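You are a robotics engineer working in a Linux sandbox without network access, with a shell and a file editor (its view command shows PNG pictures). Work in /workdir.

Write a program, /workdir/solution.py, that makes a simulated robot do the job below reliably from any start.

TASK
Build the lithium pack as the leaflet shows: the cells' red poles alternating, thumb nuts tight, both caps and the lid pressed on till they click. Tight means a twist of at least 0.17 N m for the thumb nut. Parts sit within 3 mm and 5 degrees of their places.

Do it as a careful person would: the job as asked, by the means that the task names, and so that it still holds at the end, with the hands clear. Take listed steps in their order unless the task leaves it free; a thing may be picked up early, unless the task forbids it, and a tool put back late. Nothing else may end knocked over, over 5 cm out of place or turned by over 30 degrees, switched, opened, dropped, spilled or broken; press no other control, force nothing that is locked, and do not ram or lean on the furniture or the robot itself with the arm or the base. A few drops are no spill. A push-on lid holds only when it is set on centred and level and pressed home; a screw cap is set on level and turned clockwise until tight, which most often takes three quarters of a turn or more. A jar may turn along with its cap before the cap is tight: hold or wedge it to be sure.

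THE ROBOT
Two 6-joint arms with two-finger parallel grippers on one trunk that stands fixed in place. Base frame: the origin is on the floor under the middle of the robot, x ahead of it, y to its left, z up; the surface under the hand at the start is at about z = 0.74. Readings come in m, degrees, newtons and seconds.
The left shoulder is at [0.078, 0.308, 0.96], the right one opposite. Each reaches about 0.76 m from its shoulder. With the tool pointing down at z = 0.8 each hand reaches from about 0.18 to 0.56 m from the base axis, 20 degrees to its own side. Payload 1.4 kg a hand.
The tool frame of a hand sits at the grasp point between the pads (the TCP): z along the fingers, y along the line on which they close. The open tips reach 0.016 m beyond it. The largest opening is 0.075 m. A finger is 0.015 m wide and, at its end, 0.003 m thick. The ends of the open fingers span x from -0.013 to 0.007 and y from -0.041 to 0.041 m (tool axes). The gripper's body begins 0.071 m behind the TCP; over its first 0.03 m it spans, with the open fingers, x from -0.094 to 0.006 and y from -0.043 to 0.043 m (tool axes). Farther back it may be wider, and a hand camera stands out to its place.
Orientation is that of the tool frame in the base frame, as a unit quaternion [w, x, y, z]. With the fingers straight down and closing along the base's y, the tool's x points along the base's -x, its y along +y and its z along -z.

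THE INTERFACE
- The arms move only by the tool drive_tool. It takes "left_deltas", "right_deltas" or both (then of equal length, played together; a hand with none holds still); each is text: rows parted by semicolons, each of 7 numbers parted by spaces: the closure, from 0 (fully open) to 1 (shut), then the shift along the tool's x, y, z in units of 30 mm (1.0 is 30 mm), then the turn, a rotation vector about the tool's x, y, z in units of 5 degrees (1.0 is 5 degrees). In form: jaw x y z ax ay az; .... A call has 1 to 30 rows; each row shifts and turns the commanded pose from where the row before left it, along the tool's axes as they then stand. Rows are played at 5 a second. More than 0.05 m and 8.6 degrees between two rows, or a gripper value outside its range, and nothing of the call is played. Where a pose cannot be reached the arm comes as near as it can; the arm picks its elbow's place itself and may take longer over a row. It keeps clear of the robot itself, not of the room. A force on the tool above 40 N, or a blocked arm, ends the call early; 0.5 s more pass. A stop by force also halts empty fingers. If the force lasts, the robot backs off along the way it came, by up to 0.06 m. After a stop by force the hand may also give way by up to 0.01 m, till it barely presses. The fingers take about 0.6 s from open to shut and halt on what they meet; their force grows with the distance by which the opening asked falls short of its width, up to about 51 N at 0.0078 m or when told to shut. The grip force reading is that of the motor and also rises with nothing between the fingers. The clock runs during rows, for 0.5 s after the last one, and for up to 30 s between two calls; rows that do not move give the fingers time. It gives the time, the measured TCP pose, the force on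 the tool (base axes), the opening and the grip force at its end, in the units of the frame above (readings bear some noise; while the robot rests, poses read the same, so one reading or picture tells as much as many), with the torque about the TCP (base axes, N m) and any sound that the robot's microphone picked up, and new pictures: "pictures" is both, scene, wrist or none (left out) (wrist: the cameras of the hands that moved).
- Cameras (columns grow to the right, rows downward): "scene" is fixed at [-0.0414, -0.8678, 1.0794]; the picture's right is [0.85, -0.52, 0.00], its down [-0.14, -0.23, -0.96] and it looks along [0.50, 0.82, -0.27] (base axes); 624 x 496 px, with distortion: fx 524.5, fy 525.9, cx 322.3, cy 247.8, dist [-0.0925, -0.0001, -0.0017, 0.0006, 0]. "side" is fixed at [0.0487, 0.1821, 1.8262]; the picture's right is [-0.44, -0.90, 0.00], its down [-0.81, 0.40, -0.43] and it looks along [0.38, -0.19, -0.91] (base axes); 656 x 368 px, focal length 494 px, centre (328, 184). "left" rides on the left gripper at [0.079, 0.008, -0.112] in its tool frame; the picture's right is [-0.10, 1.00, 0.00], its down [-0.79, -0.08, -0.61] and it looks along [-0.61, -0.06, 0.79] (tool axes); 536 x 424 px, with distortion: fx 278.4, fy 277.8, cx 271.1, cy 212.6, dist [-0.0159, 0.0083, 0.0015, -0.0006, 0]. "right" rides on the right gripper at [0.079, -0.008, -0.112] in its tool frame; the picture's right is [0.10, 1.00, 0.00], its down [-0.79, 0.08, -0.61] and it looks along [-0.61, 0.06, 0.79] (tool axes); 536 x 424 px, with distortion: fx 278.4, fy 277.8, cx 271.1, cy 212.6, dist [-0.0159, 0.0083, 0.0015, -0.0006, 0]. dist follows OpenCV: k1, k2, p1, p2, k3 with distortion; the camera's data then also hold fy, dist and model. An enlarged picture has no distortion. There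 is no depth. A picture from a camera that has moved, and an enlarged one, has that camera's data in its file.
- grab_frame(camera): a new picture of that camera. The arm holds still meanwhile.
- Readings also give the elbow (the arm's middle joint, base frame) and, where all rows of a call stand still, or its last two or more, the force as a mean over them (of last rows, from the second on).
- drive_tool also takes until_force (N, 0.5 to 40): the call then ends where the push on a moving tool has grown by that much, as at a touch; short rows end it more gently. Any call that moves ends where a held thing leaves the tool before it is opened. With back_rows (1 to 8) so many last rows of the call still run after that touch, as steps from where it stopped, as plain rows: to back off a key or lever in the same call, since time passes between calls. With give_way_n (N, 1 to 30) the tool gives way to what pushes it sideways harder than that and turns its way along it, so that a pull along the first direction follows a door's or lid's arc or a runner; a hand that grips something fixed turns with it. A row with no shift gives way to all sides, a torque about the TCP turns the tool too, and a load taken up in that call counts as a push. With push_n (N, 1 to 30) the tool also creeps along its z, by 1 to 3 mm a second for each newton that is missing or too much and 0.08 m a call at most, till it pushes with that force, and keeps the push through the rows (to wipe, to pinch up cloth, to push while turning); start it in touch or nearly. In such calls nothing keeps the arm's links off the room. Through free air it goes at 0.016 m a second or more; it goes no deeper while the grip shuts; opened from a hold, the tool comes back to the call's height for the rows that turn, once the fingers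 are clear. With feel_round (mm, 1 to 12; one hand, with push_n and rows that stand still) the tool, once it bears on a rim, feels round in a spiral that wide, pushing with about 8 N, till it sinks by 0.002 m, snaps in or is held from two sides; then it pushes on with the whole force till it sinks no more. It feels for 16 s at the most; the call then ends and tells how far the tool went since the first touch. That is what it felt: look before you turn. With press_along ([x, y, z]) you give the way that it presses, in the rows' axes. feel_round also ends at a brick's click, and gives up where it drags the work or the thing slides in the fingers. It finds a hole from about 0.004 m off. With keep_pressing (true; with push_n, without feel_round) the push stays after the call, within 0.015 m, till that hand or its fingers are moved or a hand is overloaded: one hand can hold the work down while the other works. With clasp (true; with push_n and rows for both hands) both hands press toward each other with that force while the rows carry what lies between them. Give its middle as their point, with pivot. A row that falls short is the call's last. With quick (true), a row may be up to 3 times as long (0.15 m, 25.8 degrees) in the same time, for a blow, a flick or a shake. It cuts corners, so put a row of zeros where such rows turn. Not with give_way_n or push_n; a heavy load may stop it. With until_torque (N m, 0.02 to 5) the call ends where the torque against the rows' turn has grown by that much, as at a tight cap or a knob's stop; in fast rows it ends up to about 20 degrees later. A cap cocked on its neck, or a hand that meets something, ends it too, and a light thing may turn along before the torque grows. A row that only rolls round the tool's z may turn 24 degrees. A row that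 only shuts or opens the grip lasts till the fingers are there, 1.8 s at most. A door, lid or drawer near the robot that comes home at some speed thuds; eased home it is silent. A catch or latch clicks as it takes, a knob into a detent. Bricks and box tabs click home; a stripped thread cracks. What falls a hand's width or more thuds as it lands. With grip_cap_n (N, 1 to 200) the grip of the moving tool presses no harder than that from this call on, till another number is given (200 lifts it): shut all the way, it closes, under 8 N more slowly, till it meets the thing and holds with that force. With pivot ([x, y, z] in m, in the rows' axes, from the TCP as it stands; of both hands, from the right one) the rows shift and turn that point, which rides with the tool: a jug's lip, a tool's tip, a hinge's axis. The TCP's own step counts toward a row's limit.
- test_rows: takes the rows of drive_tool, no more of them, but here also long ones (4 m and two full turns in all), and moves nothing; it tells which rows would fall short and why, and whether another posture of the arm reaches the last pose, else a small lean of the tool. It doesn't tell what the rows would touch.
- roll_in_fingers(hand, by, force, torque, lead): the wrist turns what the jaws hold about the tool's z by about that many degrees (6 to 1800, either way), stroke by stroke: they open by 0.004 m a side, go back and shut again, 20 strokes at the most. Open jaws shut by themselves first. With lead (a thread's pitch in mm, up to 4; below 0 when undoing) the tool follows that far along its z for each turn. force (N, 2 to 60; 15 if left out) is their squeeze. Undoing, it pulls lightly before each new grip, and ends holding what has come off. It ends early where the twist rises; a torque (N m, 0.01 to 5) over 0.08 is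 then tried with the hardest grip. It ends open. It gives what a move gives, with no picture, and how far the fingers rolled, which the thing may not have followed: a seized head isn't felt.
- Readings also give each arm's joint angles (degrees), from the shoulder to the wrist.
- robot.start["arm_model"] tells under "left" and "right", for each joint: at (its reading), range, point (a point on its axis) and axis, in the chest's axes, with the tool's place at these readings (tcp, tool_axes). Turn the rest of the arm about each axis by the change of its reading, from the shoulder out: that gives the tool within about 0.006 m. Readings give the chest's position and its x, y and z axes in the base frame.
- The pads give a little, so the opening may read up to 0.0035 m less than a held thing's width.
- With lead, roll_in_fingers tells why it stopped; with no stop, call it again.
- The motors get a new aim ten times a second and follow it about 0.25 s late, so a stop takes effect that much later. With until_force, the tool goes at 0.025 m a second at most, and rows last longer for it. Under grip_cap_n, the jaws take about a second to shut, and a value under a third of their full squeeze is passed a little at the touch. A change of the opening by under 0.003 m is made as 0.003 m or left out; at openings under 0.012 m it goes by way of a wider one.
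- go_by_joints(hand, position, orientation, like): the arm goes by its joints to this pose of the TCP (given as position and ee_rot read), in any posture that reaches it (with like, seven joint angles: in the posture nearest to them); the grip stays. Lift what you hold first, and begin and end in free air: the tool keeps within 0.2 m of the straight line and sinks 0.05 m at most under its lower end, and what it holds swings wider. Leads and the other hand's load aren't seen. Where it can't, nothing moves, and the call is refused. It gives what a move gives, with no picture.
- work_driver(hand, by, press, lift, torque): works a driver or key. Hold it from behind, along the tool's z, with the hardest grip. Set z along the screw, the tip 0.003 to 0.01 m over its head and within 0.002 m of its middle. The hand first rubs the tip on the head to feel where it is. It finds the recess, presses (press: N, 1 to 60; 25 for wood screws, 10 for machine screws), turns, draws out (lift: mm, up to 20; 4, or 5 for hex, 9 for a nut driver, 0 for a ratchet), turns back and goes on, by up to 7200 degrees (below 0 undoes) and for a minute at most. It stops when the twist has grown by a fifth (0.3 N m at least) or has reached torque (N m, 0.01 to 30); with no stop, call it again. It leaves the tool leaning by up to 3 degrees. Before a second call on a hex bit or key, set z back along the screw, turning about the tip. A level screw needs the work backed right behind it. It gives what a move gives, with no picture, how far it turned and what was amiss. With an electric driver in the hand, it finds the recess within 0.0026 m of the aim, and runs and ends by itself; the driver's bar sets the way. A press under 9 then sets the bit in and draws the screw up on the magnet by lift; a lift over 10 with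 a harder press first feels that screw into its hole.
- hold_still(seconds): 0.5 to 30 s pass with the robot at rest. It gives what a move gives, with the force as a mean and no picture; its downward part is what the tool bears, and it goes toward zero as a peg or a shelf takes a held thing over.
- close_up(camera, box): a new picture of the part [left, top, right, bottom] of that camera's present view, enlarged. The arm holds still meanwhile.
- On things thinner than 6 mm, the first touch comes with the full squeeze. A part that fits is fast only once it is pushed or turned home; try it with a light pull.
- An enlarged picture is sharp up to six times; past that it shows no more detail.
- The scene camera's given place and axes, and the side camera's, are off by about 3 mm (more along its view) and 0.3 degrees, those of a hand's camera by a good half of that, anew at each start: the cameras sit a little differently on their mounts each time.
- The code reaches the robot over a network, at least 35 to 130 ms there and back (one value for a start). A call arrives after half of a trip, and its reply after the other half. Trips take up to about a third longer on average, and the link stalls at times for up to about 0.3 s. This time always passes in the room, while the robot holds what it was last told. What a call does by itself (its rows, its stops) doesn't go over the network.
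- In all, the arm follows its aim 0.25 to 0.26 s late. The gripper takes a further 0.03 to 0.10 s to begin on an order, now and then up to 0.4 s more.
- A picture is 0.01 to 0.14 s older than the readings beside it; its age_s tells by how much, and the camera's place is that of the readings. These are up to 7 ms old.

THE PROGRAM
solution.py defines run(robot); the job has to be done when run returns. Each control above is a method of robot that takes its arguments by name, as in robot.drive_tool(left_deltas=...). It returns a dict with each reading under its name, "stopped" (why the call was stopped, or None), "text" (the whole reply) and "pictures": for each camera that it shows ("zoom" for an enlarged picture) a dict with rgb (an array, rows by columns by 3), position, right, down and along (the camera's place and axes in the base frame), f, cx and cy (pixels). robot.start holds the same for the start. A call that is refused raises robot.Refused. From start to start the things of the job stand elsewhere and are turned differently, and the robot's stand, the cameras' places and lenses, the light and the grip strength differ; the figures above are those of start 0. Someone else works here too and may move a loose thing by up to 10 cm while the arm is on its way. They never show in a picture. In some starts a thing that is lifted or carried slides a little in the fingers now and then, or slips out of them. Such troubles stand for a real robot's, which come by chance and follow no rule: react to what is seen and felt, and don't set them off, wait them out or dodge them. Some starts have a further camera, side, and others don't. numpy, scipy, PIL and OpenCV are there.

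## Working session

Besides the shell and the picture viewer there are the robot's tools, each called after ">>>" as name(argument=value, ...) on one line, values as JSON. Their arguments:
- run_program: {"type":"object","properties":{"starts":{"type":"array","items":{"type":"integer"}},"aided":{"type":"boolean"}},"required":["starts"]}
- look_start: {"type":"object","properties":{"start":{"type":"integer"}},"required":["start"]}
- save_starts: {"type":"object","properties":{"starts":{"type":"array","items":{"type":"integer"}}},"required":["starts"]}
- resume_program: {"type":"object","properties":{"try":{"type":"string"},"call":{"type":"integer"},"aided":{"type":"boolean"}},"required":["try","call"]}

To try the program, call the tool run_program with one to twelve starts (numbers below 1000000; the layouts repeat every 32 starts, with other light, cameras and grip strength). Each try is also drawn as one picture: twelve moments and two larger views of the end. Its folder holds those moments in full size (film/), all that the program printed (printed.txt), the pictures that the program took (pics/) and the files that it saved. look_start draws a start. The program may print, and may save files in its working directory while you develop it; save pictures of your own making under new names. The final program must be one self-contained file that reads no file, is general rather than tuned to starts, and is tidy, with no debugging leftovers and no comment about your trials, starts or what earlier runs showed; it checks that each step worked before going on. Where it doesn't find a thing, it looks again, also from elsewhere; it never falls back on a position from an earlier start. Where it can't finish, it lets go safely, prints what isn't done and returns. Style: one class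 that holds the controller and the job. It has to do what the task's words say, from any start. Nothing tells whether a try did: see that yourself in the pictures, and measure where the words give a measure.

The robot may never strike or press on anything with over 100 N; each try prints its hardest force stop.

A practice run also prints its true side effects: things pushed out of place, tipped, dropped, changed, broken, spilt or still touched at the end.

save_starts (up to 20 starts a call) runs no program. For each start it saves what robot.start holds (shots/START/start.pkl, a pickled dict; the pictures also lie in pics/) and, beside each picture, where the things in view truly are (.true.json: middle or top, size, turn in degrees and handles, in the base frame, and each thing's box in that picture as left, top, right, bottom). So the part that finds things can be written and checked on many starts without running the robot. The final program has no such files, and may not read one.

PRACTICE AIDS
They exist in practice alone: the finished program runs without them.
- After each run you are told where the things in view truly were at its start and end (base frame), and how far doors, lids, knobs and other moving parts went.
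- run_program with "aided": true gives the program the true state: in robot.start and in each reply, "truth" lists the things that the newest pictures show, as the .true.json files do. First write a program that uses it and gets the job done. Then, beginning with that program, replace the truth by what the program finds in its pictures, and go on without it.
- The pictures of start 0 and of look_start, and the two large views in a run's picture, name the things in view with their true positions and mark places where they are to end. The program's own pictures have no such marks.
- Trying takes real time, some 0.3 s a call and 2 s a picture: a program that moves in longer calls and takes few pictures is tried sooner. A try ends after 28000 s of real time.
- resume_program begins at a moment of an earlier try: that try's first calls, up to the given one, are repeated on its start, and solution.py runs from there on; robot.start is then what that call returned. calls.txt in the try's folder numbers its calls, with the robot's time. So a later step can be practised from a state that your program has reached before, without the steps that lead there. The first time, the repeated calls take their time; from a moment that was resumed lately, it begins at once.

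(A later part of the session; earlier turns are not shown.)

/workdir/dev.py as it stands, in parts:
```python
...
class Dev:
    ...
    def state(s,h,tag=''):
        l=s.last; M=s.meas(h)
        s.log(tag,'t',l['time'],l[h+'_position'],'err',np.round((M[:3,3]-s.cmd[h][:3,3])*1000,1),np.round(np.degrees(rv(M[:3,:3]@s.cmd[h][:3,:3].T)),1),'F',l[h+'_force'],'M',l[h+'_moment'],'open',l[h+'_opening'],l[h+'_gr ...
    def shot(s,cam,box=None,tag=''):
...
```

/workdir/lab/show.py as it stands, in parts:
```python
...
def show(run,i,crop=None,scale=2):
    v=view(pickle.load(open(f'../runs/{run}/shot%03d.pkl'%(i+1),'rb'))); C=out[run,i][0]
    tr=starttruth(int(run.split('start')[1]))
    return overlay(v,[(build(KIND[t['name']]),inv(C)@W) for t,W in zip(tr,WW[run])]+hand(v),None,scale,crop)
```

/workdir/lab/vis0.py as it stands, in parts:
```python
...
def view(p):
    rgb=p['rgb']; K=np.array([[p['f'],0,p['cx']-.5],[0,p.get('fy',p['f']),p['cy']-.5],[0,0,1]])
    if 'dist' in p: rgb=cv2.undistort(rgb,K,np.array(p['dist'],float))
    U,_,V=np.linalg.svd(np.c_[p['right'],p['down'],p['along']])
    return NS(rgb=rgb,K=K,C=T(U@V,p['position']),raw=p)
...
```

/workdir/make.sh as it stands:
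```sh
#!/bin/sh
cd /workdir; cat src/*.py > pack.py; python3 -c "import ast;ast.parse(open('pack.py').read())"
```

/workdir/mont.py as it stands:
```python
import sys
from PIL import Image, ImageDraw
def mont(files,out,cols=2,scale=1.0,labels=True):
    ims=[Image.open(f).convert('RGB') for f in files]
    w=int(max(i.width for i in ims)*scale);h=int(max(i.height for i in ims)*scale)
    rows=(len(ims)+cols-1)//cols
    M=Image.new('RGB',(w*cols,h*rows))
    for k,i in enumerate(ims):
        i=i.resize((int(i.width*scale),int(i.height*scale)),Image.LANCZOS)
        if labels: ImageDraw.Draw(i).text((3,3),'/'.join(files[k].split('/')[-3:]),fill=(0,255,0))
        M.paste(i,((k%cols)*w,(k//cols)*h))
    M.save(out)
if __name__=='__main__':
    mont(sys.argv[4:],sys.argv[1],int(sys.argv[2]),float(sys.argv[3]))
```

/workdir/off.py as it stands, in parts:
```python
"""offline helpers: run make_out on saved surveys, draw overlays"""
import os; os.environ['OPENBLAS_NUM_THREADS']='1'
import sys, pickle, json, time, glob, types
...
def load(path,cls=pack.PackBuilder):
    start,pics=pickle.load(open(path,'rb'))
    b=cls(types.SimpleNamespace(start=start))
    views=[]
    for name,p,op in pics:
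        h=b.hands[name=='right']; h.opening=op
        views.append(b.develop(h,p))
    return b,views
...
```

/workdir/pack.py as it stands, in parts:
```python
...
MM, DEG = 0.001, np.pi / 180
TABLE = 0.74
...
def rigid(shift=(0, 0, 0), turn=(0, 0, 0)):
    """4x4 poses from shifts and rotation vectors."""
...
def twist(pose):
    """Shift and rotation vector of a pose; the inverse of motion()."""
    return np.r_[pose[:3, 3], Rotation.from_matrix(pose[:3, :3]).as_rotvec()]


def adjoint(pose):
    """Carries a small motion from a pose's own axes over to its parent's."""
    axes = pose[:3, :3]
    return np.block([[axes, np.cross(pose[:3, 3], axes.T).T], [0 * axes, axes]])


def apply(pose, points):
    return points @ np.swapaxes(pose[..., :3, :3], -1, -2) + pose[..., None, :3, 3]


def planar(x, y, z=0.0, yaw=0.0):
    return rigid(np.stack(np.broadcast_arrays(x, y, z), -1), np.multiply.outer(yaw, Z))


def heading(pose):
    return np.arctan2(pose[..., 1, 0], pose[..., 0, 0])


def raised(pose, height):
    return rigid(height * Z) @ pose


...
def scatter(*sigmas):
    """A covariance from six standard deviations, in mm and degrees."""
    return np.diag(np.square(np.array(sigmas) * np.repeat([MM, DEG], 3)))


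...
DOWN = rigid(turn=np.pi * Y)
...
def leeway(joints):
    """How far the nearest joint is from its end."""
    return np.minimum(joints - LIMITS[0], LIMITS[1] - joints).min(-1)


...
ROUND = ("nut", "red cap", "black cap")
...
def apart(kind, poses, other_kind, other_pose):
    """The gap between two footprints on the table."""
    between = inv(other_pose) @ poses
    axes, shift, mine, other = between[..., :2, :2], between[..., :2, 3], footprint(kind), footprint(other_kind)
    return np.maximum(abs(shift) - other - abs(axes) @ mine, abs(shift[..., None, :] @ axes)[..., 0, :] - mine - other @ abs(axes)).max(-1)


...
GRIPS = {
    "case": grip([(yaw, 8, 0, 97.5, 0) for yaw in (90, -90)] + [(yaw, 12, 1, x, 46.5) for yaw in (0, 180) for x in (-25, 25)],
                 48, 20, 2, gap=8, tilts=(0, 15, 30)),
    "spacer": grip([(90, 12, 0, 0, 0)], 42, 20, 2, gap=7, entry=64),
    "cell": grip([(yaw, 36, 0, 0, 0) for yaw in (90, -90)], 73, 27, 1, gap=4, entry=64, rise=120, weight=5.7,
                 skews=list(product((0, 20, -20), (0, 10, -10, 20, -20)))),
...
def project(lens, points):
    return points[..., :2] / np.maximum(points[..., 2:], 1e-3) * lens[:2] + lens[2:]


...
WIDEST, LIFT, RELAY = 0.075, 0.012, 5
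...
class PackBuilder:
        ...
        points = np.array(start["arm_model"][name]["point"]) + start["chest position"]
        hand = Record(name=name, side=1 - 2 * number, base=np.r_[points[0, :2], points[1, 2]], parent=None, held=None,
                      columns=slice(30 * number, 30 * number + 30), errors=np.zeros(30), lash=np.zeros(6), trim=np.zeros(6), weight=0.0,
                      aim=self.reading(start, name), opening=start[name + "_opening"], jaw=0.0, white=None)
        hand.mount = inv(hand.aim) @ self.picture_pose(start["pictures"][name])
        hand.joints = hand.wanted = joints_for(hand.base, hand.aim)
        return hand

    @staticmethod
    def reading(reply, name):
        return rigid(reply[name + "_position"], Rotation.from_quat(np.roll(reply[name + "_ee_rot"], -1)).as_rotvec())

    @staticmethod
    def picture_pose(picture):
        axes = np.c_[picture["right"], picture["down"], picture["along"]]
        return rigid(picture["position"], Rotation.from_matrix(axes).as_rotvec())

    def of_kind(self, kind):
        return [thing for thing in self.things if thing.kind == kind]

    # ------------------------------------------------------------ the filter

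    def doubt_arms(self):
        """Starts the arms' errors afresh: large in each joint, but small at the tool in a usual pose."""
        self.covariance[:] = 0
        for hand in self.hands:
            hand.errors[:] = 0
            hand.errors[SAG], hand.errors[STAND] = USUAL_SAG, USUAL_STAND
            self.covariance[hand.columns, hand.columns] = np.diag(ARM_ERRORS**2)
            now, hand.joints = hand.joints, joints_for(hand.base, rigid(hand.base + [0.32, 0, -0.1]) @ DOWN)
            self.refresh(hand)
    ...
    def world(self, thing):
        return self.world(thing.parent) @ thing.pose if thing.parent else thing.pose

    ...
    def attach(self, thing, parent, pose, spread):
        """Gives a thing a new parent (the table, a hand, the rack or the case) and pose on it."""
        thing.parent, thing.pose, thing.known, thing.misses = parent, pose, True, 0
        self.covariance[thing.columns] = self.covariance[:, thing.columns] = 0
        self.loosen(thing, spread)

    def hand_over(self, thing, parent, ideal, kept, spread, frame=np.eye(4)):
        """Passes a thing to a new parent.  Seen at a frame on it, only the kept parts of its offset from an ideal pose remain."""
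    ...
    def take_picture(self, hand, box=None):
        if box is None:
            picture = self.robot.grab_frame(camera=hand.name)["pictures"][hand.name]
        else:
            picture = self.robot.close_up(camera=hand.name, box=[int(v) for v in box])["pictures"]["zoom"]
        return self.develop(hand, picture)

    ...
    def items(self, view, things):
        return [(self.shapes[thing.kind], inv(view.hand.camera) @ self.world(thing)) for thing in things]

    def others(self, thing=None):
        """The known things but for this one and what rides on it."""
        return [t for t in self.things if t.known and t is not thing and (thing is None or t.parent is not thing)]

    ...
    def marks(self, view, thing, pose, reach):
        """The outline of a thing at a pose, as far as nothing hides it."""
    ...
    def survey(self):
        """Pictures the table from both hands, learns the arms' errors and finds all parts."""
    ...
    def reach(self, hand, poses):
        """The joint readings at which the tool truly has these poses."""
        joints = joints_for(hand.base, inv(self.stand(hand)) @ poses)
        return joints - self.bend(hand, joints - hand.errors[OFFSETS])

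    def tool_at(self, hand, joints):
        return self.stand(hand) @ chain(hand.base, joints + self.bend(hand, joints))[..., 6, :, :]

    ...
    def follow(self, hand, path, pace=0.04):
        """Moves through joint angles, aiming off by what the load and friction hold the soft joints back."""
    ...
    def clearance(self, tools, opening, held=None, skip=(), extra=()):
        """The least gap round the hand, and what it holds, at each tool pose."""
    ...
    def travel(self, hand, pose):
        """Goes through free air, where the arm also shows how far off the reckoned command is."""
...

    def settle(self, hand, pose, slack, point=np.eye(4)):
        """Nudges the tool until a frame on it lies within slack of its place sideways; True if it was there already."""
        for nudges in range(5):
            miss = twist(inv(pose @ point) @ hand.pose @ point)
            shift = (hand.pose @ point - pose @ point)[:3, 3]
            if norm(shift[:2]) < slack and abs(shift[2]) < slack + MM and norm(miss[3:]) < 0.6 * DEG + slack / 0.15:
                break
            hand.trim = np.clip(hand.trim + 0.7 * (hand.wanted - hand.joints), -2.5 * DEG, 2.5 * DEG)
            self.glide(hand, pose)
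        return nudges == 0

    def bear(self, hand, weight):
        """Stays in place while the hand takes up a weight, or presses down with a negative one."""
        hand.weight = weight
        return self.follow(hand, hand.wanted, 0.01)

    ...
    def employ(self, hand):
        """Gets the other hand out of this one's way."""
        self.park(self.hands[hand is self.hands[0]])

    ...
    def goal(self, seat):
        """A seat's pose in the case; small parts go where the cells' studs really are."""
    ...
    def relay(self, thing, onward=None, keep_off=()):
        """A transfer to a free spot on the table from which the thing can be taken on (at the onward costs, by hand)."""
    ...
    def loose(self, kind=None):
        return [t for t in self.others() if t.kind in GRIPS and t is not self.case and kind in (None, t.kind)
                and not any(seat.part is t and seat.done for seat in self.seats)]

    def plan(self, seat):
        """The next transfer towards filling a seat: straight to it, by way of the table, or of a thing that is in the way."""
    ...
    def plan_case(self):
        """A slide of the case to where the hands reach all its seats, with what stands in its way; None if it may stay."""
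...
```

```bash
cd /workdir; cat > src/80_job.py <<'EOF'

    # ------------------------------------------------------------ looking again

    def look_at(self, point):
        """Takes a picture of a point from a viewpoint chosen by chance among the easy ones."""
        yaws, tilts, ranges = np.array(list(product(np.arange(-90, 91, 30) * DEG, np.arange(0, 46, 15) * DEG, (0.24, 0.3, 0.36)))).T
        views = []
        for hand in self.hands:
            x, y, _ = point - hand.base
            poses = (planar(*point, np.arctan2(y, x) + yaws) @ rigid(turn=-tilts[:, None] * Y) @ DOWN
                     @ rigid(-hand.mount[:3, 3] - np.outer(ranges, (-0.3, 0, 0.95))))
            good = (leeway(self.reach(hand, poses)) > 3 * DEG) & (self.clearance(poses, WIDEST) > 0.03) & (poses[:, 2, 3] > TABLE + 0.15)
            costs = 6 * ranges + tilts + 4 * norm(poses[:, :3, 3] - hand.pose[:3, 3], axis=1) + self.dice.uniform(0, 1.5, len(poses))
            views += [Record(cost=cost, hand=hand, pose=pose) for cost, pose in zip(costs[good], poses[good])]
        if views:
            best = min(views, key=by_cost)
            self.employ(best.hand)
            self.set_jaws(best.hand, WIDEST)
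            self.travel(best.hand, best.pose)
            return self.look(best.hand)

    def search(self, rounds):
        """Looks for the missing things: where they were last seen, behind the tall ones, and all over the table."""
        (near, right), (_, left) = self.table
        for _ in range(rounds):
            spots = [thing.pose[:2, 3] for thing in self.things if not thing.known and thing.pose[0, 3] > 0.1]
            spots += [lid.pose[:2, 3] + (0.06, 0) for lid in self.loose("lid")]
            spots += [(near + x, y) for x in (0.33, 0.1) for y in np.linspace(right, left, 5)]
            for spot in spots:
                if all(thing.known for thing in self.things):
                    return
                self.look_at(np.r_[spot + self.dice.normal(0, 0.02, 2), TABLE])

    def forget(self, thing):
        thing.pose, thing.parent, thing.known = self.world(thing), None, False
        for seat in self.seats:
            if seat.part is thing:
                seat.part, seat.done = None, False

    def watch(self, hand, thing):
        """Takes a picture in which a thing has to show."""
        for _ in range(2):
            if thing in self.look(hand).seen:
                return
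        if thing.parent is None:
            self.forget(thing)
        raise RuntimeError(f"the {thing.kind} is not where it should be")

    def line_up(self, hand, thing, target, slack, point=np.eye(4)):
        """Nudges and looks in turn until the tool is at a pose that depends on what is seen."""
        for _ in range(4):
            self.settle(hand, target(), slack, point)
            self.watch(hand, thing)
            if self.near(hand, target(), 1.3 * slack, point):
                return

    # ------------------------------------------------------------ taking and putting

    def take(self, move):
        """Grips a thing, having made sure by sight that it is still there and the fingers are free."""
        hand, thing, grip = move.hand, move.thing, GRIPS[move.thing.kind]
        width, skew, planned = grip.widths[move.grasp], twist(inv(move.take) @ move.skew @ move.take), self.world(thing)
        opening = WIDEST if norm(skew) > 0.01 else width + 2 * grip.gap

        def grasp(height=0.0):
            return raised(self.world(thing) @ move.skew @ move.take, height)

        self.employ(hand)
        self.set_jaws(hand, opening)
        self.travel(hand, grasp(grip.bite + LIFT))
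        self.watch(hand, thing)
        shift = twist(inv(planned) @ self.world(thing))
        if norm(shift[:3]) > 0.015 or abs(shift[5]) > 10 * DEG or self.clearance(grasp()[None], opening, skip=[thing])[0] < -MM:
            raise RuntimeError(f"things have moved round the {thing.kind}")
        self.line_up(hand, thing, lambda: grasp(grip.bite + 0.006), 1.5 * MM)
        self.glide(hand, grasp())
        self.line_up(hand, thing, grasp, 1.2 * MM)
        self.set_jaws(hand, 0)
        if not width - 0.005 < hand.opening < width + 0.003 + 0.05 * norm(skew[3:]):
            self.set_jaws(hand, opening)
            self.glide(hand, grasp(grip.bite + LIFT))
            raise RuntimeError(f"the fingers missed the {thing.kind}")
        tool = self.world(thing) @ move.take
        if norm(skew) > 0.01:
            self.attach(thing, hand, inv(move.take), adjoint(move.take) @ (scatter(3, 1, 3, 2, 3, 2) + np.outer(skew, skew) / 9) @ adjoint(move.take).T)
        else:
            frame = inv(self.world(thing)) @ hand.pose
            kept = np.array([1, 0, 1, 0, 1, thing.kind in ROUND])
            self.hand_over(thing, hand, inv(move.take), kept, scatter(0.3, 0.2, 0.3, 0.4, 0.5, 0.3), move.take)
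        hand.held, thing.grasp = thing, move.grasp
        for seat in self.seats:
            if seat.part is thing:
                seat.part = None

    def lift(self, hand):
        hand.weight = GRIPS[hand.held.kind].weight
        start = self.tool_at(hand, hand.wanted)
        self.glide(hand, raised(start, GRIPS[hand.held.kind].bite + LIFT))
        self.watch(hand, hand.held)

    def let_go(self, hand, parent):
        """Lets the held thing's weight down, opens the fingers and draws them clear."""
        thing, grip = hand.held, GRIPS[hand.held.kind]
        self.bear(hand, 0.0)
        level = (inv(parent.pose) if parent else np.eye(4)) @ self.world(thing)
        level = planar(*level[:2, 3], level[2, 3] if parent else TABLE, heading(level))
        self.set_jaws(hand, grip.widths[thing.grasp] + 2 * grip.gap)
        self.hand_over(thing, parent, level, np.array([1, 1, parent is not None, 0, 0, 1]), scatter(0.6, 0.6, 0.6 * bool(parent), 0.3, 0.3, 1))
        hand.held = None
        self.glide(hand, raised(hand.pose, grip.bite + LIFT))
        self.watch(hand, thing)

    def set_down(self, move):
        """Puts the held thing on a free spot of the table."""
        hand, thing = move.hand, move.thing
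        spot = move.spot @ move.put @ inv(GRIPS[thing.kind].poses[move.grasp])
        spot = spot @ self.turn_of(thing)
        self.travel(hand, raised(spot, 0.025) @ inv(thing.pose))
        self.watch(hand, thing)
        if any(apart(thing.kind, spot, other.kind, self.world(other)) < 0.005 for other in self.others(thing)):
            raise RuntimeError("the spot on the table is taken")
        self.settle(hand, raised(spot, 0.006) @ inv(thing.pose), 3 * MM, thing.pose)
        self.glide(hand, raised(spot, -0.002) @ inv(thing.pose), 0.005)
        self.let_go(hand, None)

    @staticmethod
    def turn_of(thing):
        """Which of its like-looking turns a thing has in the fingers."""
        grip = GRIPS[thing.kind]
        turn = heading(grip.poses[thing.grasp] @ thing.pose)
        return planar(0, 0, 0, turn if thing.kind in ROUND else np.round(turn / np.pi) * np.pi)

    def insert(self, move, seat):
        """Lines the held part up over its seat and lowers it in."""
        hand, part, grip = move.hand, move.thing, GRIPS[seat.kind]
        turn = move.put @ inv(grip.poses[move.grasp])

        def tool(height):
            return raised(self.case.pose @ self.goal(seat) @ turn @ self.turn_of(part), height) @ inv(part.pose)

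        def height():
            return (inv(self.case.pose) @ self.world(part) - seat.pose)[2, 3]

        self.travel(hand, tool(grip.rise))
        self.watch(hand, self.case)
        for _ in range(5):
            self.line_up(hand, part, lambda: tool(grip.entry + 0.004), 0.6 * MM, part.pose)
            self.glide(hand, tool(max(grip.entry - 0.015, -0.004)), 0.005)
            if height() < grip.entry - 0.005:
                break
            self.watch(hand, part)
        else:
            raise RuntimeError(f"the {part.kind} does not go in")
        self.glide(hand, tool(-0.003))
        seat.part = part
        self.fasten(hand, seat)
        self.let_go(hand, self.case)
        seat.done = True

    def fasten(self, hand, seat):
        pass

    # ------------------------------------------------------------ the job

    def carry(self, move):
        if not move.hand.held:
            self.take(move)
            self.lift(move.hand)

    def slide_case(self, move):
        hand = move.hand
        self.take(move)
        start = self.world(self.case)
        self.follow(hand, self.reach(hand, move.spot @ inv(move.spot[0]) @ start @ inv(self.case.pose)), 0.012)
        self.let_go(hand, None)

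    def bring_case(self):
        for _ in range(4):
            move = self.plan_case()
            if move is None:
                return
            for thing in move.blockers:
                aside = self.relay(thing, keep_off=[("case", pose, 0.04) for pose in move.spot])
                self.carry(aside)
                self.set_down(aside)
            self.slide_case(move)

    def fill(self, seat):
        for _ in range(4):
            move = self.plan(seat)
            if move is None:
                raise RuntimeError("no plan")
            self.carry(move)
            if move.spot is None:
                return self.insert(move, seat)
            self.set_down(move)

    def build(self):
        self.survey()
        self.search(1)
        self.bring_case()
        for seat in self.seats:
            self.fill(seat)
EOF
python3 - <<'EOF'
p='/workdir/src/70_motion.py'; s=open(p).read()
a=s.index('    def settle('); b=s.index('    def bear(')
s=s[:a]+'''    @staticmethod
    def near(hand, pose, slack, point):
        """Whether a frame on the tool lies within slack of where it would with the tool at a pose."""
        shift, turn = (hand.pose @ point - pose @ point)[:3, 3], twist(inv(pose) @ hand.pose)[3:]
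        return norm(shift[:2]) < slack and abs(shift[2]) < slack + MM and norm(turn) < 0.6 * DEG + slack / 0.15

    def settle(self, hand, pose, slack, point=np.eye(4)):
        """Nudges the tool towards a pose until it is near."""
        for _ in range(5):
            if self.near(hand, pose, slack, point):
                return
            hand.trim = np.clip(hand.trim + 0.7 * (hand.wanted - hand.joints), -2.5 * DEG, 2.5 * DEG)
            self.glide(hand, pose)

'''+s[b:]
open(p,'w').write(s)
EOF
cat > devrun.py <<'EOF'
"""development wrapper: logs, overlays, snapshots"""
import os; os.environ['OPENBLAS_NUM_THREADS']='1'
import sys, pickle, json, time, traceback, functools
import numpy as np, cv2
cv2.setNumThreads(1)
import pack
from pack import *
np.set_printoptions(precision=1,suppress=True,linewidth=200)
U=np.repeat([MM,DEG],3)
class Proxy:
    def __init__(s,robot,n=0):
        s.r=robot; s.n=n; s.start=robot.start; s.Refused=robot.Refused; s.t=robot.start.get('time',0); s.f=open('log.txt','a'); s.depth=0; s.last=None
    def log(s,*a):
        print(f'{s.n:4d} {s.t:6.1f}','  '*s.depth,*a,file=s.f,flush=True)
    def __getattr__(s,name):
        fn=getattr(s.r,name)
        def call(**k):
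            s.n+=1
            r=fn(**k); s.t=r.get('time',s.t); s.last=r
            txt=[l for l in r.get('text','').split('\n') if l and not l.startswith(('time','left_','right_','chest','left joints allow','right joints allow'))]
            if name not in('grab_frame','close_up') and (txt or r.get('stopped')): s.log('!',name,{a:b for a,b in k.items() if 'deltas' not in a},r.get('stopped'),txt, [a for a in r if 'sound' in a])
            return r
        return call
def brief(a):
    if isinstance(a,Record):
        if hasattr(a,'name'): return a.name
        if hasattr(a,'take'): return f'[{a.hand.name} {a.thing.name} tilt {GRIPS[a.thing.kind].tilts[a.grasp]} cost {a.cost:.1f} skew {twist(a.skew)[3:]/DEG} spot {None if a.spot is None else np.round(a.spot.reshape(-1,4,4)[-1,:2,3],3).tolist()}]'
    if isinstance(a,(int,float,str)): return f'{a:.4g}' if isinstance(a,float) else str(a)
    return ''
def traced(name):
    def f(s,*a,**k):
        s.robot.log(name,*[brief(x) for x in a]); s.robot.depth+=1
        try: return getattr(PackBuilder,name)(s,*a,**k)
        except RuntimeError as e:
            if not getattr(e,'told',0): s.robot.log('TROUBLE',e); e.told=1
            raise
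        finally: s.robot.depth-=1
    return f
def overlay(b,view,scale=1.5):
    img=cv2.resize(view.raw,None,fx=scale,fy=scale,interpolation=cv2.INTER_CUBIC).copy()
    for t in b.others():
        pose=inv(view.hand.camera)@b.world(t)
        if pose[2,3]<0.02 or pose[2,3]>0.45: continue
        m=b.marks(view,t,pose,1)
        if m is None: continue
        px=(project(view.lens,apply(pose,m.points))+0.5)*scale-0.5
        col=(0,255,0) if t in view.seen else (255,0,255)
        for (x,y),s in zip(px,m.sharp):
            cv2.circle(img,(int(round(x*16)),int(round(y*16))),10 if s else 4,col if s else (0,200,255),-1,cv2.LINE_AA,4)
    return img
class Dev(PackBuilder):
    draw=True
    def snap(s,tag):
        r,s.robot=s.robot,None
        pickle.dump(s,open(f'state_{r.n}.pkl','wb')); s.robot=r; r.log('SNAP',tag)
    def fill(s,seat):
        s.snap(seat.name); return traced('fill')(s,seat)
    def bring_case(s):
        s.snap('case'); return traced('bring_case')(s)
    def insert(s,move,seat):
        s.pending=(move,seat); s.snap('insert'); s.pending=None; return traced('insert')(s,move,seat)
    def fasten(s,hand,seat):
        s.pending=(hand,seat); s.snap('fasten'); s.pending=None; return traced('fasten')(s,hand,seat)
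    def look(s,hand,*a,**k):
        t0=time.process_time(); v=super().look(hand,*a,**k)
        held=hand.held
        s.robot.log('look',hand.name,'cpu %.1f'%(time.process_time()-t0),'seen',' '.join(t.name.replace(' ','') for t in v.seen),'| missed',[t.name for t in s.things if t.misses or not t.known],
                    ('in hand %s'%(twist(held.pose@inv(s.turn_of(held))@GRIPS[held.kind].poses[held.grasp])/U) if held else ''))
        if s.draw:
            os.makedirs('ov',exist_ok=True); cv2.imwrite(f'ov/{s.robot.n:04d}.jpg',overlay(s,v)[:int(330*1.5),:,::-1])
        return v
    def glide(s,hand,pose,*a,**k):
        r=super().glide(hand,pose,*a,**k)
        p=hand.held.pose if hand.held else np.eye(4)
        s.robot.log('glide miss',(hand.pose@p-pose@p)[:3,3]/MM,twist(inv(pose)@hand.pose)[3:]/DEG,'F',np.array(r[hand.name+'_force']),'z %.1f'%((hand.pose@p)[2,3]/MM-740))
        return r
    def set_jaws(s,hand,o):
        r=super().set_jaws(hand,o); s.robot.log('jaws %.1f -> %.1f'%(o/MM,hand.opening/MM),r[hand.name+'_gripper_force']); return r
    def let_go(s,hand,parent):
        t=hand.held; traced('let_go')(s,hand,parent)
        seat=[x for x in s.seats if x.part is t]
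        if seat: s.robot.log('PLACED',t.name,'off seat',(t.pose-seat[0].pose)[:3,3]/MM,'yaw %.1f'%(heading(t.pose)/DEG),'tilt %.1f'%(np.arccos(min(1,t.pose[2,2]))/DEG))
for name in 'survey search look_at take lift set_down slide_case line_up travel bear'.split():
    setattr(Dev,name,traced(name))
def start(robot,resume=None):
    if resume:
        b=pickle.load(open(resume,'rb')); b.robot=Proxy(robot,int(resume.split('_')[-1][:-4]))
    else: b=Dev(Proxy(robot))
    return b
def guarded(b,fn):
    try: fn()
    except Exception:
        b.robot.log(traceback.format_exc()); print(traceback.format_exc()[-300:])
    b.snap('end')
EOF
cat > solution.py <<'EOF'
import sys; sys.path.insert(0,'/workdir')
import devrun
def run(robot):
    b=devrun.start(robot)
    def job():
        b.survey(); b.search(1); b.bring_case()
        for seat in b.seats[:10]: b.fill(seat)
    devrun.guarded(b,job)
EOF
./make.sh
```

```text
(no output)
```

>>> run_program(starts=[4])

```text
start 4: the program ran to its end; ended at 182 s after 121 calls; force stops 0; side effects: none; picture: runs/013_start4/film.png
truly, at the start (base frame, m): cell case middle [0.34, 0.124, 0.774], turned 70.0 degrees; lithium cell middle [0.457, 0.495, 0.798], turned -79.0 degrees; lithium cell middle [0.308, 0.318, 0.798], turned 81.0 degrees; lithium cell middle [0.206, 0.313, 0.798], turned 17.0 degrees; lithium cell middle [0.233, 0.504, 0.798], turned -110.0 degrees; air spacer middle [0.508, 0.409, 0.779], turned -91.0 degrees; air spacer middle [0.507, 0.354, 0.779], turned -91.0 degrees; air spacer middle [0.506, 0.299, 0.779], turned -91.0 degrees; bus bar middle [0.342, -0.136, 0.747], turned 106.0 degrees; bus bar middle [0.274, -0.342, 0.747], turned 121.0 degrees; bus bar middle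 [0.206, -0.175, 0.747], turned 94.0 degrees; thumb nut middle [0.236, -0.11, 0.752], turned 97.0 degrees; thumb nut middle [0.291, -0.202, 0.752], turned 111.0 degrees; thumb nut middle [0.362, -0.039, 0.752], turned -112.0 degrees; thumb nut middle [0.269, -0.043, 0.752], turned -66.0 degrees; thumb nut middle [0.183, -0.047, 0.752], turned -47.0 degrees
truly, at the end (base frame, m): cell case middle [0.34, 0.124, 0.774], turned 70.0 degrees; lithium cell middle [0.457, 0.495, 0.798], turned -79.0 degrees; lithium cell middle [0.308, 0.318, 0.798], turned 81.0 degrees; lithium cell middle [0.206, 0.313, 0.798], turned 17.0 degrees; lithium cell middle [0.233, 0.504, 0.798], turned -110.0 degrees; air spacer middle [0.508, 0.409, 0.779], turned -91.0 degrees; air spacer middle [0.507, 0.354, 0.779], turned -91.0 degrees; air spacer middle [0.506, 0.299, 0.779], turned -91.0 degrees; bus bar middle [0.342, -0.136, 0.747], turned 106.0 degrees; bus bar middle [0.274, -0.342, 0.747], turned 121.0 degrees; bus bar middle [0.206, -0.175, 0.747], turned 94.0 degrees; thumb nut middle [0.236, -0.11, 0.752], turned 97.0 degrees; thumb nut middle [0.291, -0.202, 0.752], turned 111.0 degrees; thumb nut middle [0.362, -0.039, 0.752], turned -112.0 degrees; thumb nut middle [0.269, -0.043, 0.752], turned -66.0 degrees; thumb nut middle [0.482, 0.015, 0.752], turned 172.0 degrees
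  File "/workdir/devrun.py", line 33, in f
    try: return getattr(PackBuilder,name)(s,*a,**k)
                ~~~~~~~~~~~~~~~~~~~~~~~~~^^^^^^^^^^
  File "/workdir/pack.py", line 1319, in take
    raise RuntimeError(f"the fingers missed the {thing.kind}")
RuntimeError: the fingers missed the spacer
```

```bash
cd /workdir; grep -v travel runs/013_start4/log.txt | cut -c1-220 | head -120; ls runs/013_start4/ov
```

```text
   0    0.0  survey
  28   44.5  search 1
  28   44.5    look_at 
  29   56.6      jaws 75.0 -> 75.0 0.1
  31   60.4      look right cpu 0.1 seen nut16 nut14 nut13 bar11 bar10 cell5 cell3 case0 | missed ['nut 18'] 
  31   60.4    look_at 
  32   61.4      jaws 75.0 -> 75.0 0.0
  34   64.3      look right cpu 0.2 seen nut17 lid6 | missed ['nut 18'] 
  34   64.3    look_at 
  35   65.4      jaws 75.0 -> 75.0 0.0
  37   66.9      look right cpu 0.1 seen lid6 | missed ['nut 18'] 
  37   66.9    look_at 
  38   67.8      jaws 75.0 -> 75.0 0.0
  40   71.2      look right cpu 0.1 seen nut17 nut16 nut15 nut14 nut13 bar10 lid6 | missed ['nut 18'] 
  40   71.2    look_at 
  41   72.2      jaws 75.0 -> 75.0 0.2
  43   74.0      look right cpu 0.3 seen nut17 nut15 cell5 cell3 cell2 rack1 case0 | missed ['nut 18'] 
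  43   74.0    look_at 
  45   79.3      jaws 75.0 -> 75.0 0.2
  47   82.2      look left cpu 0.2 seen spacer9 spacer8 spacer7 cell5 cell2 rack1 | missed ['nut 18'] 
  47   82.2    look_at 
  48   83.3      jaws 75.0 -> 75.0 0.1
  50   84.9      look left cpu 0.2 seen spacer8 spacer7 cell4 rack1 | missed ['nut 18'] 
  50   84.9    look_at 
  52   88.7      jaws 75.0 -> 75.0 0.1
  54   93.1      look right cpu 0.1 seen blackcap20 redcap19 nut16 bar12 bar10 lid6 | missed ['nut 18'] 
  54   93.1    look_at 
  55   94.0      jaws 75.0 -> 75.0 0.0
  57   96.0      look right cpu 0.1 seen nut16 nut15 nut14 nut13 bar11 bar10 case0 | missed ['nut 18'] 
  57   96.0    look_at 
  58   97.0      jaws 75.0 -> 75.0 0.1
  60   98.8      look right cpu 0.1 seen nut17 nut15 nut14 case0 | missed ['nut 18'] 
  60   98.8    look_at 
  62  104.8      jaws 75.0 -> 75.0 0.1
  64  110.0      look left cpu 0.2 seen spacer9 spacer8 cell3 cell2 rack1 case0 | missed ['nut 18'] 
  64  110.0    look_at 
  65  111.1      jaws 75.0 -> 75.0 0.1
  68  119.2      look left cpu 0.1 seen cell5 cell4 | missed ['nut 18'] 
  68  119.2  SNAP case
  68  119.2  bring_case
  68  119.2  SNAP spacer at (-50, 0)
  68  119.2  fill spacer at (-50, 0)
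  68  119.2    take [left spacer 7 tilt 10 cost 0.2 skew [0. 0. 0.] spot None]
  69  122.7      jaws 26.0 -> 25.8 0.1
  71  127.7      look left cpu 0.3 seen spacer9 spacer8 spacer7 cell4 | missed ['rack 1', 'nut 18'] 
  71  127.7      line_up left spacer 7  0.0015
  72  128.8        glide miss [-0.7  1.6  3.8] [-0.3 -0.2 -0.2] F [0.1 0.2 0.2] z 95.9
  73  129.6        glide miss [ 0.3 -0.2 -1.3] [ 0.1 -0.1  0.1] F [-1.5 -0.7  0.8] z 90.8
  74  129.6        look left cpu 0.3 seen spacer9 spacer8 spacer7 cell4 rack1 | missed ['nut 18'] 
  76  142.3        glide miss [-23.8 -41.3   0.5] [-0.3 -0.2 61.9] F [ 7.6  1.4 -0.2] z 92.9
  77  143.4        glide miss [-26.  -39.2   1.3] [-0.4 -0.2 61.7] F [-9.   0.5 -0.5] z 93.7
  78  144.4        glide miss [-21.1 -39.2   7.5] [ 0.   0.4 61.7] F [-3.6  0.3 -0.4] z 99.8
  79  145.3        glide miss [-23.8 -38.3   4.8] [-0.   0.1 61.7] F [-5.   0.2  0.6] z 97.2
  80  146.3        glide miss [-23.5 -37.7   3.6] [ 0.1 -0.1 61.4] F [-4.  -0.4 -0.3] z 96.0
  81  146.3        look left cpu 0.3 seen spacer8 spacer7 cell3 cell2 rack1 case0 | missed ['nut 18'] 
  82  147.7        glide miss [-25.8 -36.7   2.7] [ 0.2 -0.2 61.4] F [-2.6 -0.2  0. ] z 95.2
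  83  148.6        glide miss [-23.4 -37.6   4.2] [-0.1 -0.2 61.7] F [-3.5  1.  -0.5] z 96.6
  84  149.6        glide miss [-23.2 -38.7   3.5] [ 0.2  0.2 61.7] F [-9.  1.  0.] z 96.0
  85  150.6        glide miss [-24.1 -38.7   2.7] [ 0.1  0.1 61.7] F [-2.2  0.   1.3] z 95.1
  86  151.5        glide miss [-22.3 -38.8   5.2] [ 0.1  0.1 61.8] F [-3.8  0.   0.8] z 97.7
  87  151.5        look left cpu 0.2 seen spacer8 spacer7 cell3 cell2 rack1 case0 | missed ['nut 18'] 
  88  152.8        glide miss [-26.4 -40.    1.3] [-0.1 -0.9 61.8] F [-0.6 -0.3  0.1] z 94.4
  89  153.7        glide miss [-24.1 -37.9   5.8] [-0.1 -0.  61.3] F [-3.4  0.3  0. ] z 98.9
  90  154.7        glide miss [-23.9 -37.9   3.2] [-0.   0.1 61.3] F [-5.9  0.2 -0.3] z 96.3
  91  155.7        glide miss [-22.3 -37.5   5.1] [ 0.   0.2 61.4] F [-2.7  0.6  0.2] z 98.2
  92  156.6        glide miss [-23.8 -37.4   3.8] [-0.2 -0.1 61.2] F [-11.3   0.   -0.5] z 96.8
  93  156.6        look left cpu 0.2 seen spacer8 spacer7 cell3 cell2 rack1 case0 | missed ['nut 18'] 
  94  158.3      glide miss [-23.5 -37.8   4.8] [-0.3 -0.3 61.1] F [-2.8  0.3  1. ] z 72.0
  94  158.3      line_up left spacer 7  0.0012
  95  159.2        glide miss [-23.6 -38.    3.5] [-0.1  0.  61.4] F [-2.3 -0.2 -0.3] z 70.7
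  96  160.2        glide miss [-23.5 -38.    2.2] [-0.   0.2 61.3] F [0.7 0.4 0.2] z 69.5
  97  161.2        glide miss [-24.  -37.9   4.8] [-0.   0.2 61. ] F [-9.8  1.   0.1] z 72.1
  98  162.1        glide miss [-22.9 -38.    4.6] [ 0.1  0.2 61. ] F [-2.3  0.   0.4] z 71.9
  99  163.1        glide miss [-22.9 -37.6   3.6] [ 0.1 -0.  61.1] F [-2.7  0.3  0.4] z 70.8
 100  163.1        look left cpu 0.1 seen spacer7 cell3 cell2 rack1 | missed ['nut 18'] 
 101  164.3        glide miss [-22.2 -37.8   3.8] [ 0.1 -0.1 61. ] F [-9.9 -0.1  2.1] z 71.2
 102  165.4        glide miss [-22.3 -38.    3.9] [ 0.1 -0.  61.2] F [ 3.2 -0.1 -0.8] z 71.3
 103  166.4        glide miss [-24.2 -38.6   4.4] [-0.1 -0.  61. ] F [-2.3  0.4  0.2] z 71.8
 104  167.3        glide miss [-24.3 -38.7   3.1] [-0.2 -0.1 61.1] F [-3.1 -0.5 -0.1] z 70.4
 105  168.3        glide miss [-24.7 -38.7   2.7] [-0.2 -0.  61.1] F [-0.2 -0.6 -0.2] z 70.1
 106  168.3        look left cpu 0.1 seen spacer8 spacer7 cell3 cell2 rack1 | missed ['nut 18'] 
 107  169.5        glide miss [-23.6 -38.6   4.5] [-0.   0.1 61.2] F [-2.8 -0.1  0.4] z 72.0
 108  170.5        glide miss [-22.7 -38.    4.5] [ 0.2  0.1 61.1] F [-4.1  0.8  0.5] z 71.9
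 109  171.4        glide miss [-25.1 -37.8   3.7] [ 0.  -0.2 61. ] F [-2.4  0.3  0.3] z 71.1
 110  172.4        glide miss [-21.7 -37.6   4.9] [ 0.1 -0.  61. ] F [-5.1  0.3  0.3] z 72.4
 111  173.4        glide miss [-23.6 -37.4   3.3] [ 0.  -0.1 61. ] F [-1.  -0.2  0.3] z 70.7
 112  173.4        look left cpu 0.1 seen spacer8 spacer7 cell3 cell2 rack1 | missed ['nut 18'] 
 113  174.6        glide miss [-24.2 -36.7   2.9] [ 0.  -0.1 60.7] F [-2.5  0.6  0.4] z 70.3
 114  175.6        glide miss [-23.4 -37.1   4.7] [ 0.   0.1 60.7] F [-8.2  0.4  0.5] z 72.1
 115  176.5        glide miss [-23.5 -37.3   5.3] [-0.   0.2 60.7] F [-5.6  0.7  0. ] z 72.7
 116  177.5        glide miss [-23.2 -38.1   4.7] [ 0.   0.1 60.8] F [-2.7 -0.7  1.6] z 72.2
 117  178.5        glide miss [-23.2 -38.5   3.8] [ 0.1  0.2 61. ] F [-4.1  0.4  0.6] z 71.2
 118  178.5        look left cpu 0.1 seen spacer7 cell3 cell2 rack1 | missed ['nut 18'] 
 119  179.7      jaws 0.0 -> 0.0 39.7
 120  180.6      jaws 26.0 -> 26.0 0.1
 121  182.0      glide miss [-24.  -39.4   1.9] [-0.3 -0.4 61. ] F [-2.1  0.1 -0.6] z 101.3
 121  182.0      TROUBLE the fingers missed the spacer
 121  182.0  Traceback (most recent call last):
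  File "/workdir/devrun.py", line 91, in guarded
    try: fn()
         ~~^^
  File "solution.py", line 7, in job
    for seat in b.seats[:10]: b.fill(seat)
                              ~~~~~~^^^^^^
  File "/workdir/devrun.py", line 57, in fill
    s.snap(seat.name); return traced('fill')(s,seat)
                              ~~~~~~~~~~~~~~^^^^^^^^
  File "/workdir/devrun.py", line 33, in f
    try: return getattr(PackBuilder,name)(s,*a,**k)
                ~~~~~~~~~~~~~~~~~~~~~~~~~^^^^^^^^^^
  File "/workdir/pack.py", line 1430, in fill
    self.carry(move)
    ~~~~~~~~~~^^^^^^
  File "/workdir/pack.py", line 1404, in carry
    self.take(move)
    ~~~~~~~~~^^^^^^
  File "/workdir/devrun.py", line 33, in f
    try: return getattr(PackBuilder,name)(s,*a,**k)
                ~~~~~~~~~~~~~~~~~~~~~~~~~^^^^^^^^^^
  File "/workdir/pack.py", line 1319, in take
0031.jpg
0034.jpg
0037.jpg
0040.jpg
0043.jpg
0047.jpg
0050.jpg
0054.jpg
0057.jpg
0060.jpg
0064.jpg
0068.jpg
0071.jpg
0074.jpg
0081.jpg
0087.jpg
0093.jpg
0100.jpg
0106.jpg
0112.jpg
0118.jpg
```

```bash
cd /workdir; python3 mont.py tmp/m.png 2 1 runs/013_start4/ov/00{31,57,71,74}.jpg
```

```text
(no output)
```

View /workdir/tmp/m.png

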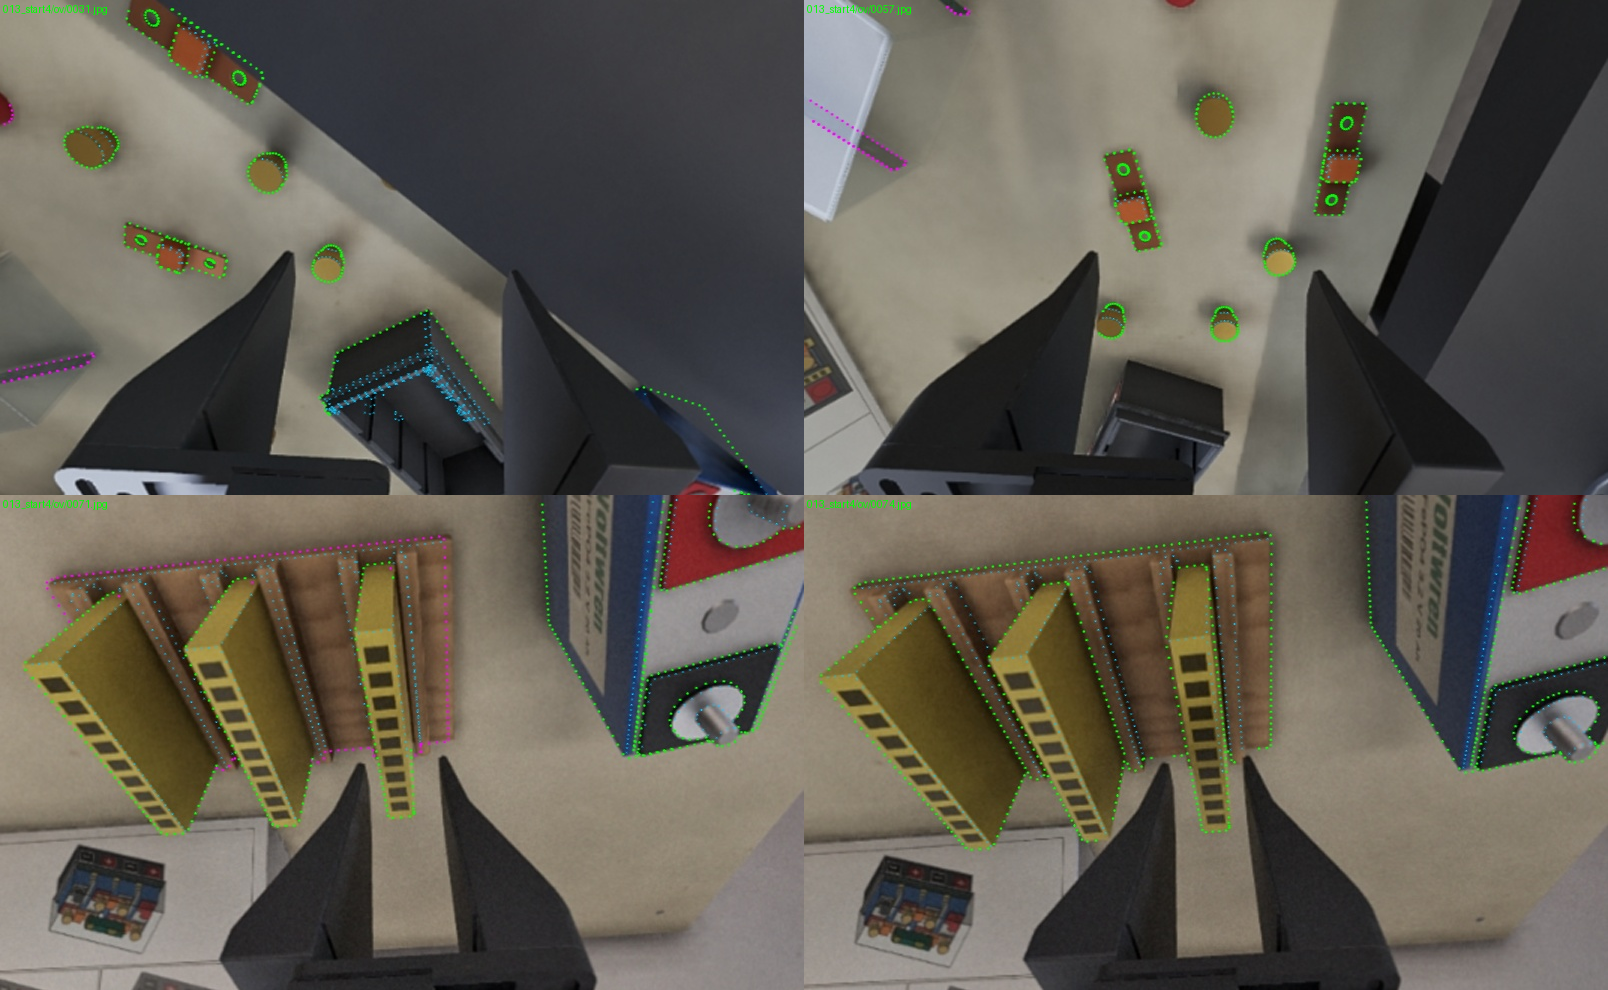

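```bash
cd /workdir; ls runs/013_start4/pics | head -40; cat runs/013_start4/pics/$(ls runs/013_start4/pics | grep json | sed -n 8p); python3 mont.py tmp/m.png 3 1 $(ls runs/013_start4/pics/*.png | grep -v 000_ | head -12 | sed -n '1p;2p;3p;7p;8p;9p')
```

```text
000_left.json
000_left.png
000_right.json
000_right.png
000_scene.json
000_scene.png
000_side.json
000_side.png
005_left.json
005_left.png
007_left.json
007_left.png
010_left.json
010_left.png
012_left.json
012_left.png
015_left.json
015_left.png
017_left.json
017_left.png
021_right.json
021_right.png
023_right.json
023_right.png
025_right.json
025_right.png
028_right.json
028_right.png
030_right.json
030_right.png
033_right.json
033_right.png
038_right.json
038_right.png
042_right.json
042_right.png
045_right.json
045_right.png
049_right.json
049_right.png
{"position": [0.2737, 0.3699, 1.0838], "right": [-0.0776, 0.9966, 0.0285], "down": [0.5913, 0.0229, 0.8061], "along": [0.8027, 0.0794, -0.591], "f": 278.4, "cx": 271.1, "cy": 212.6, "fy": 277.8, "dist": [-0.0159, 0.0083, 0.0015, -0.0006, 0], "model": "radial", "age_s": 0.029}
```

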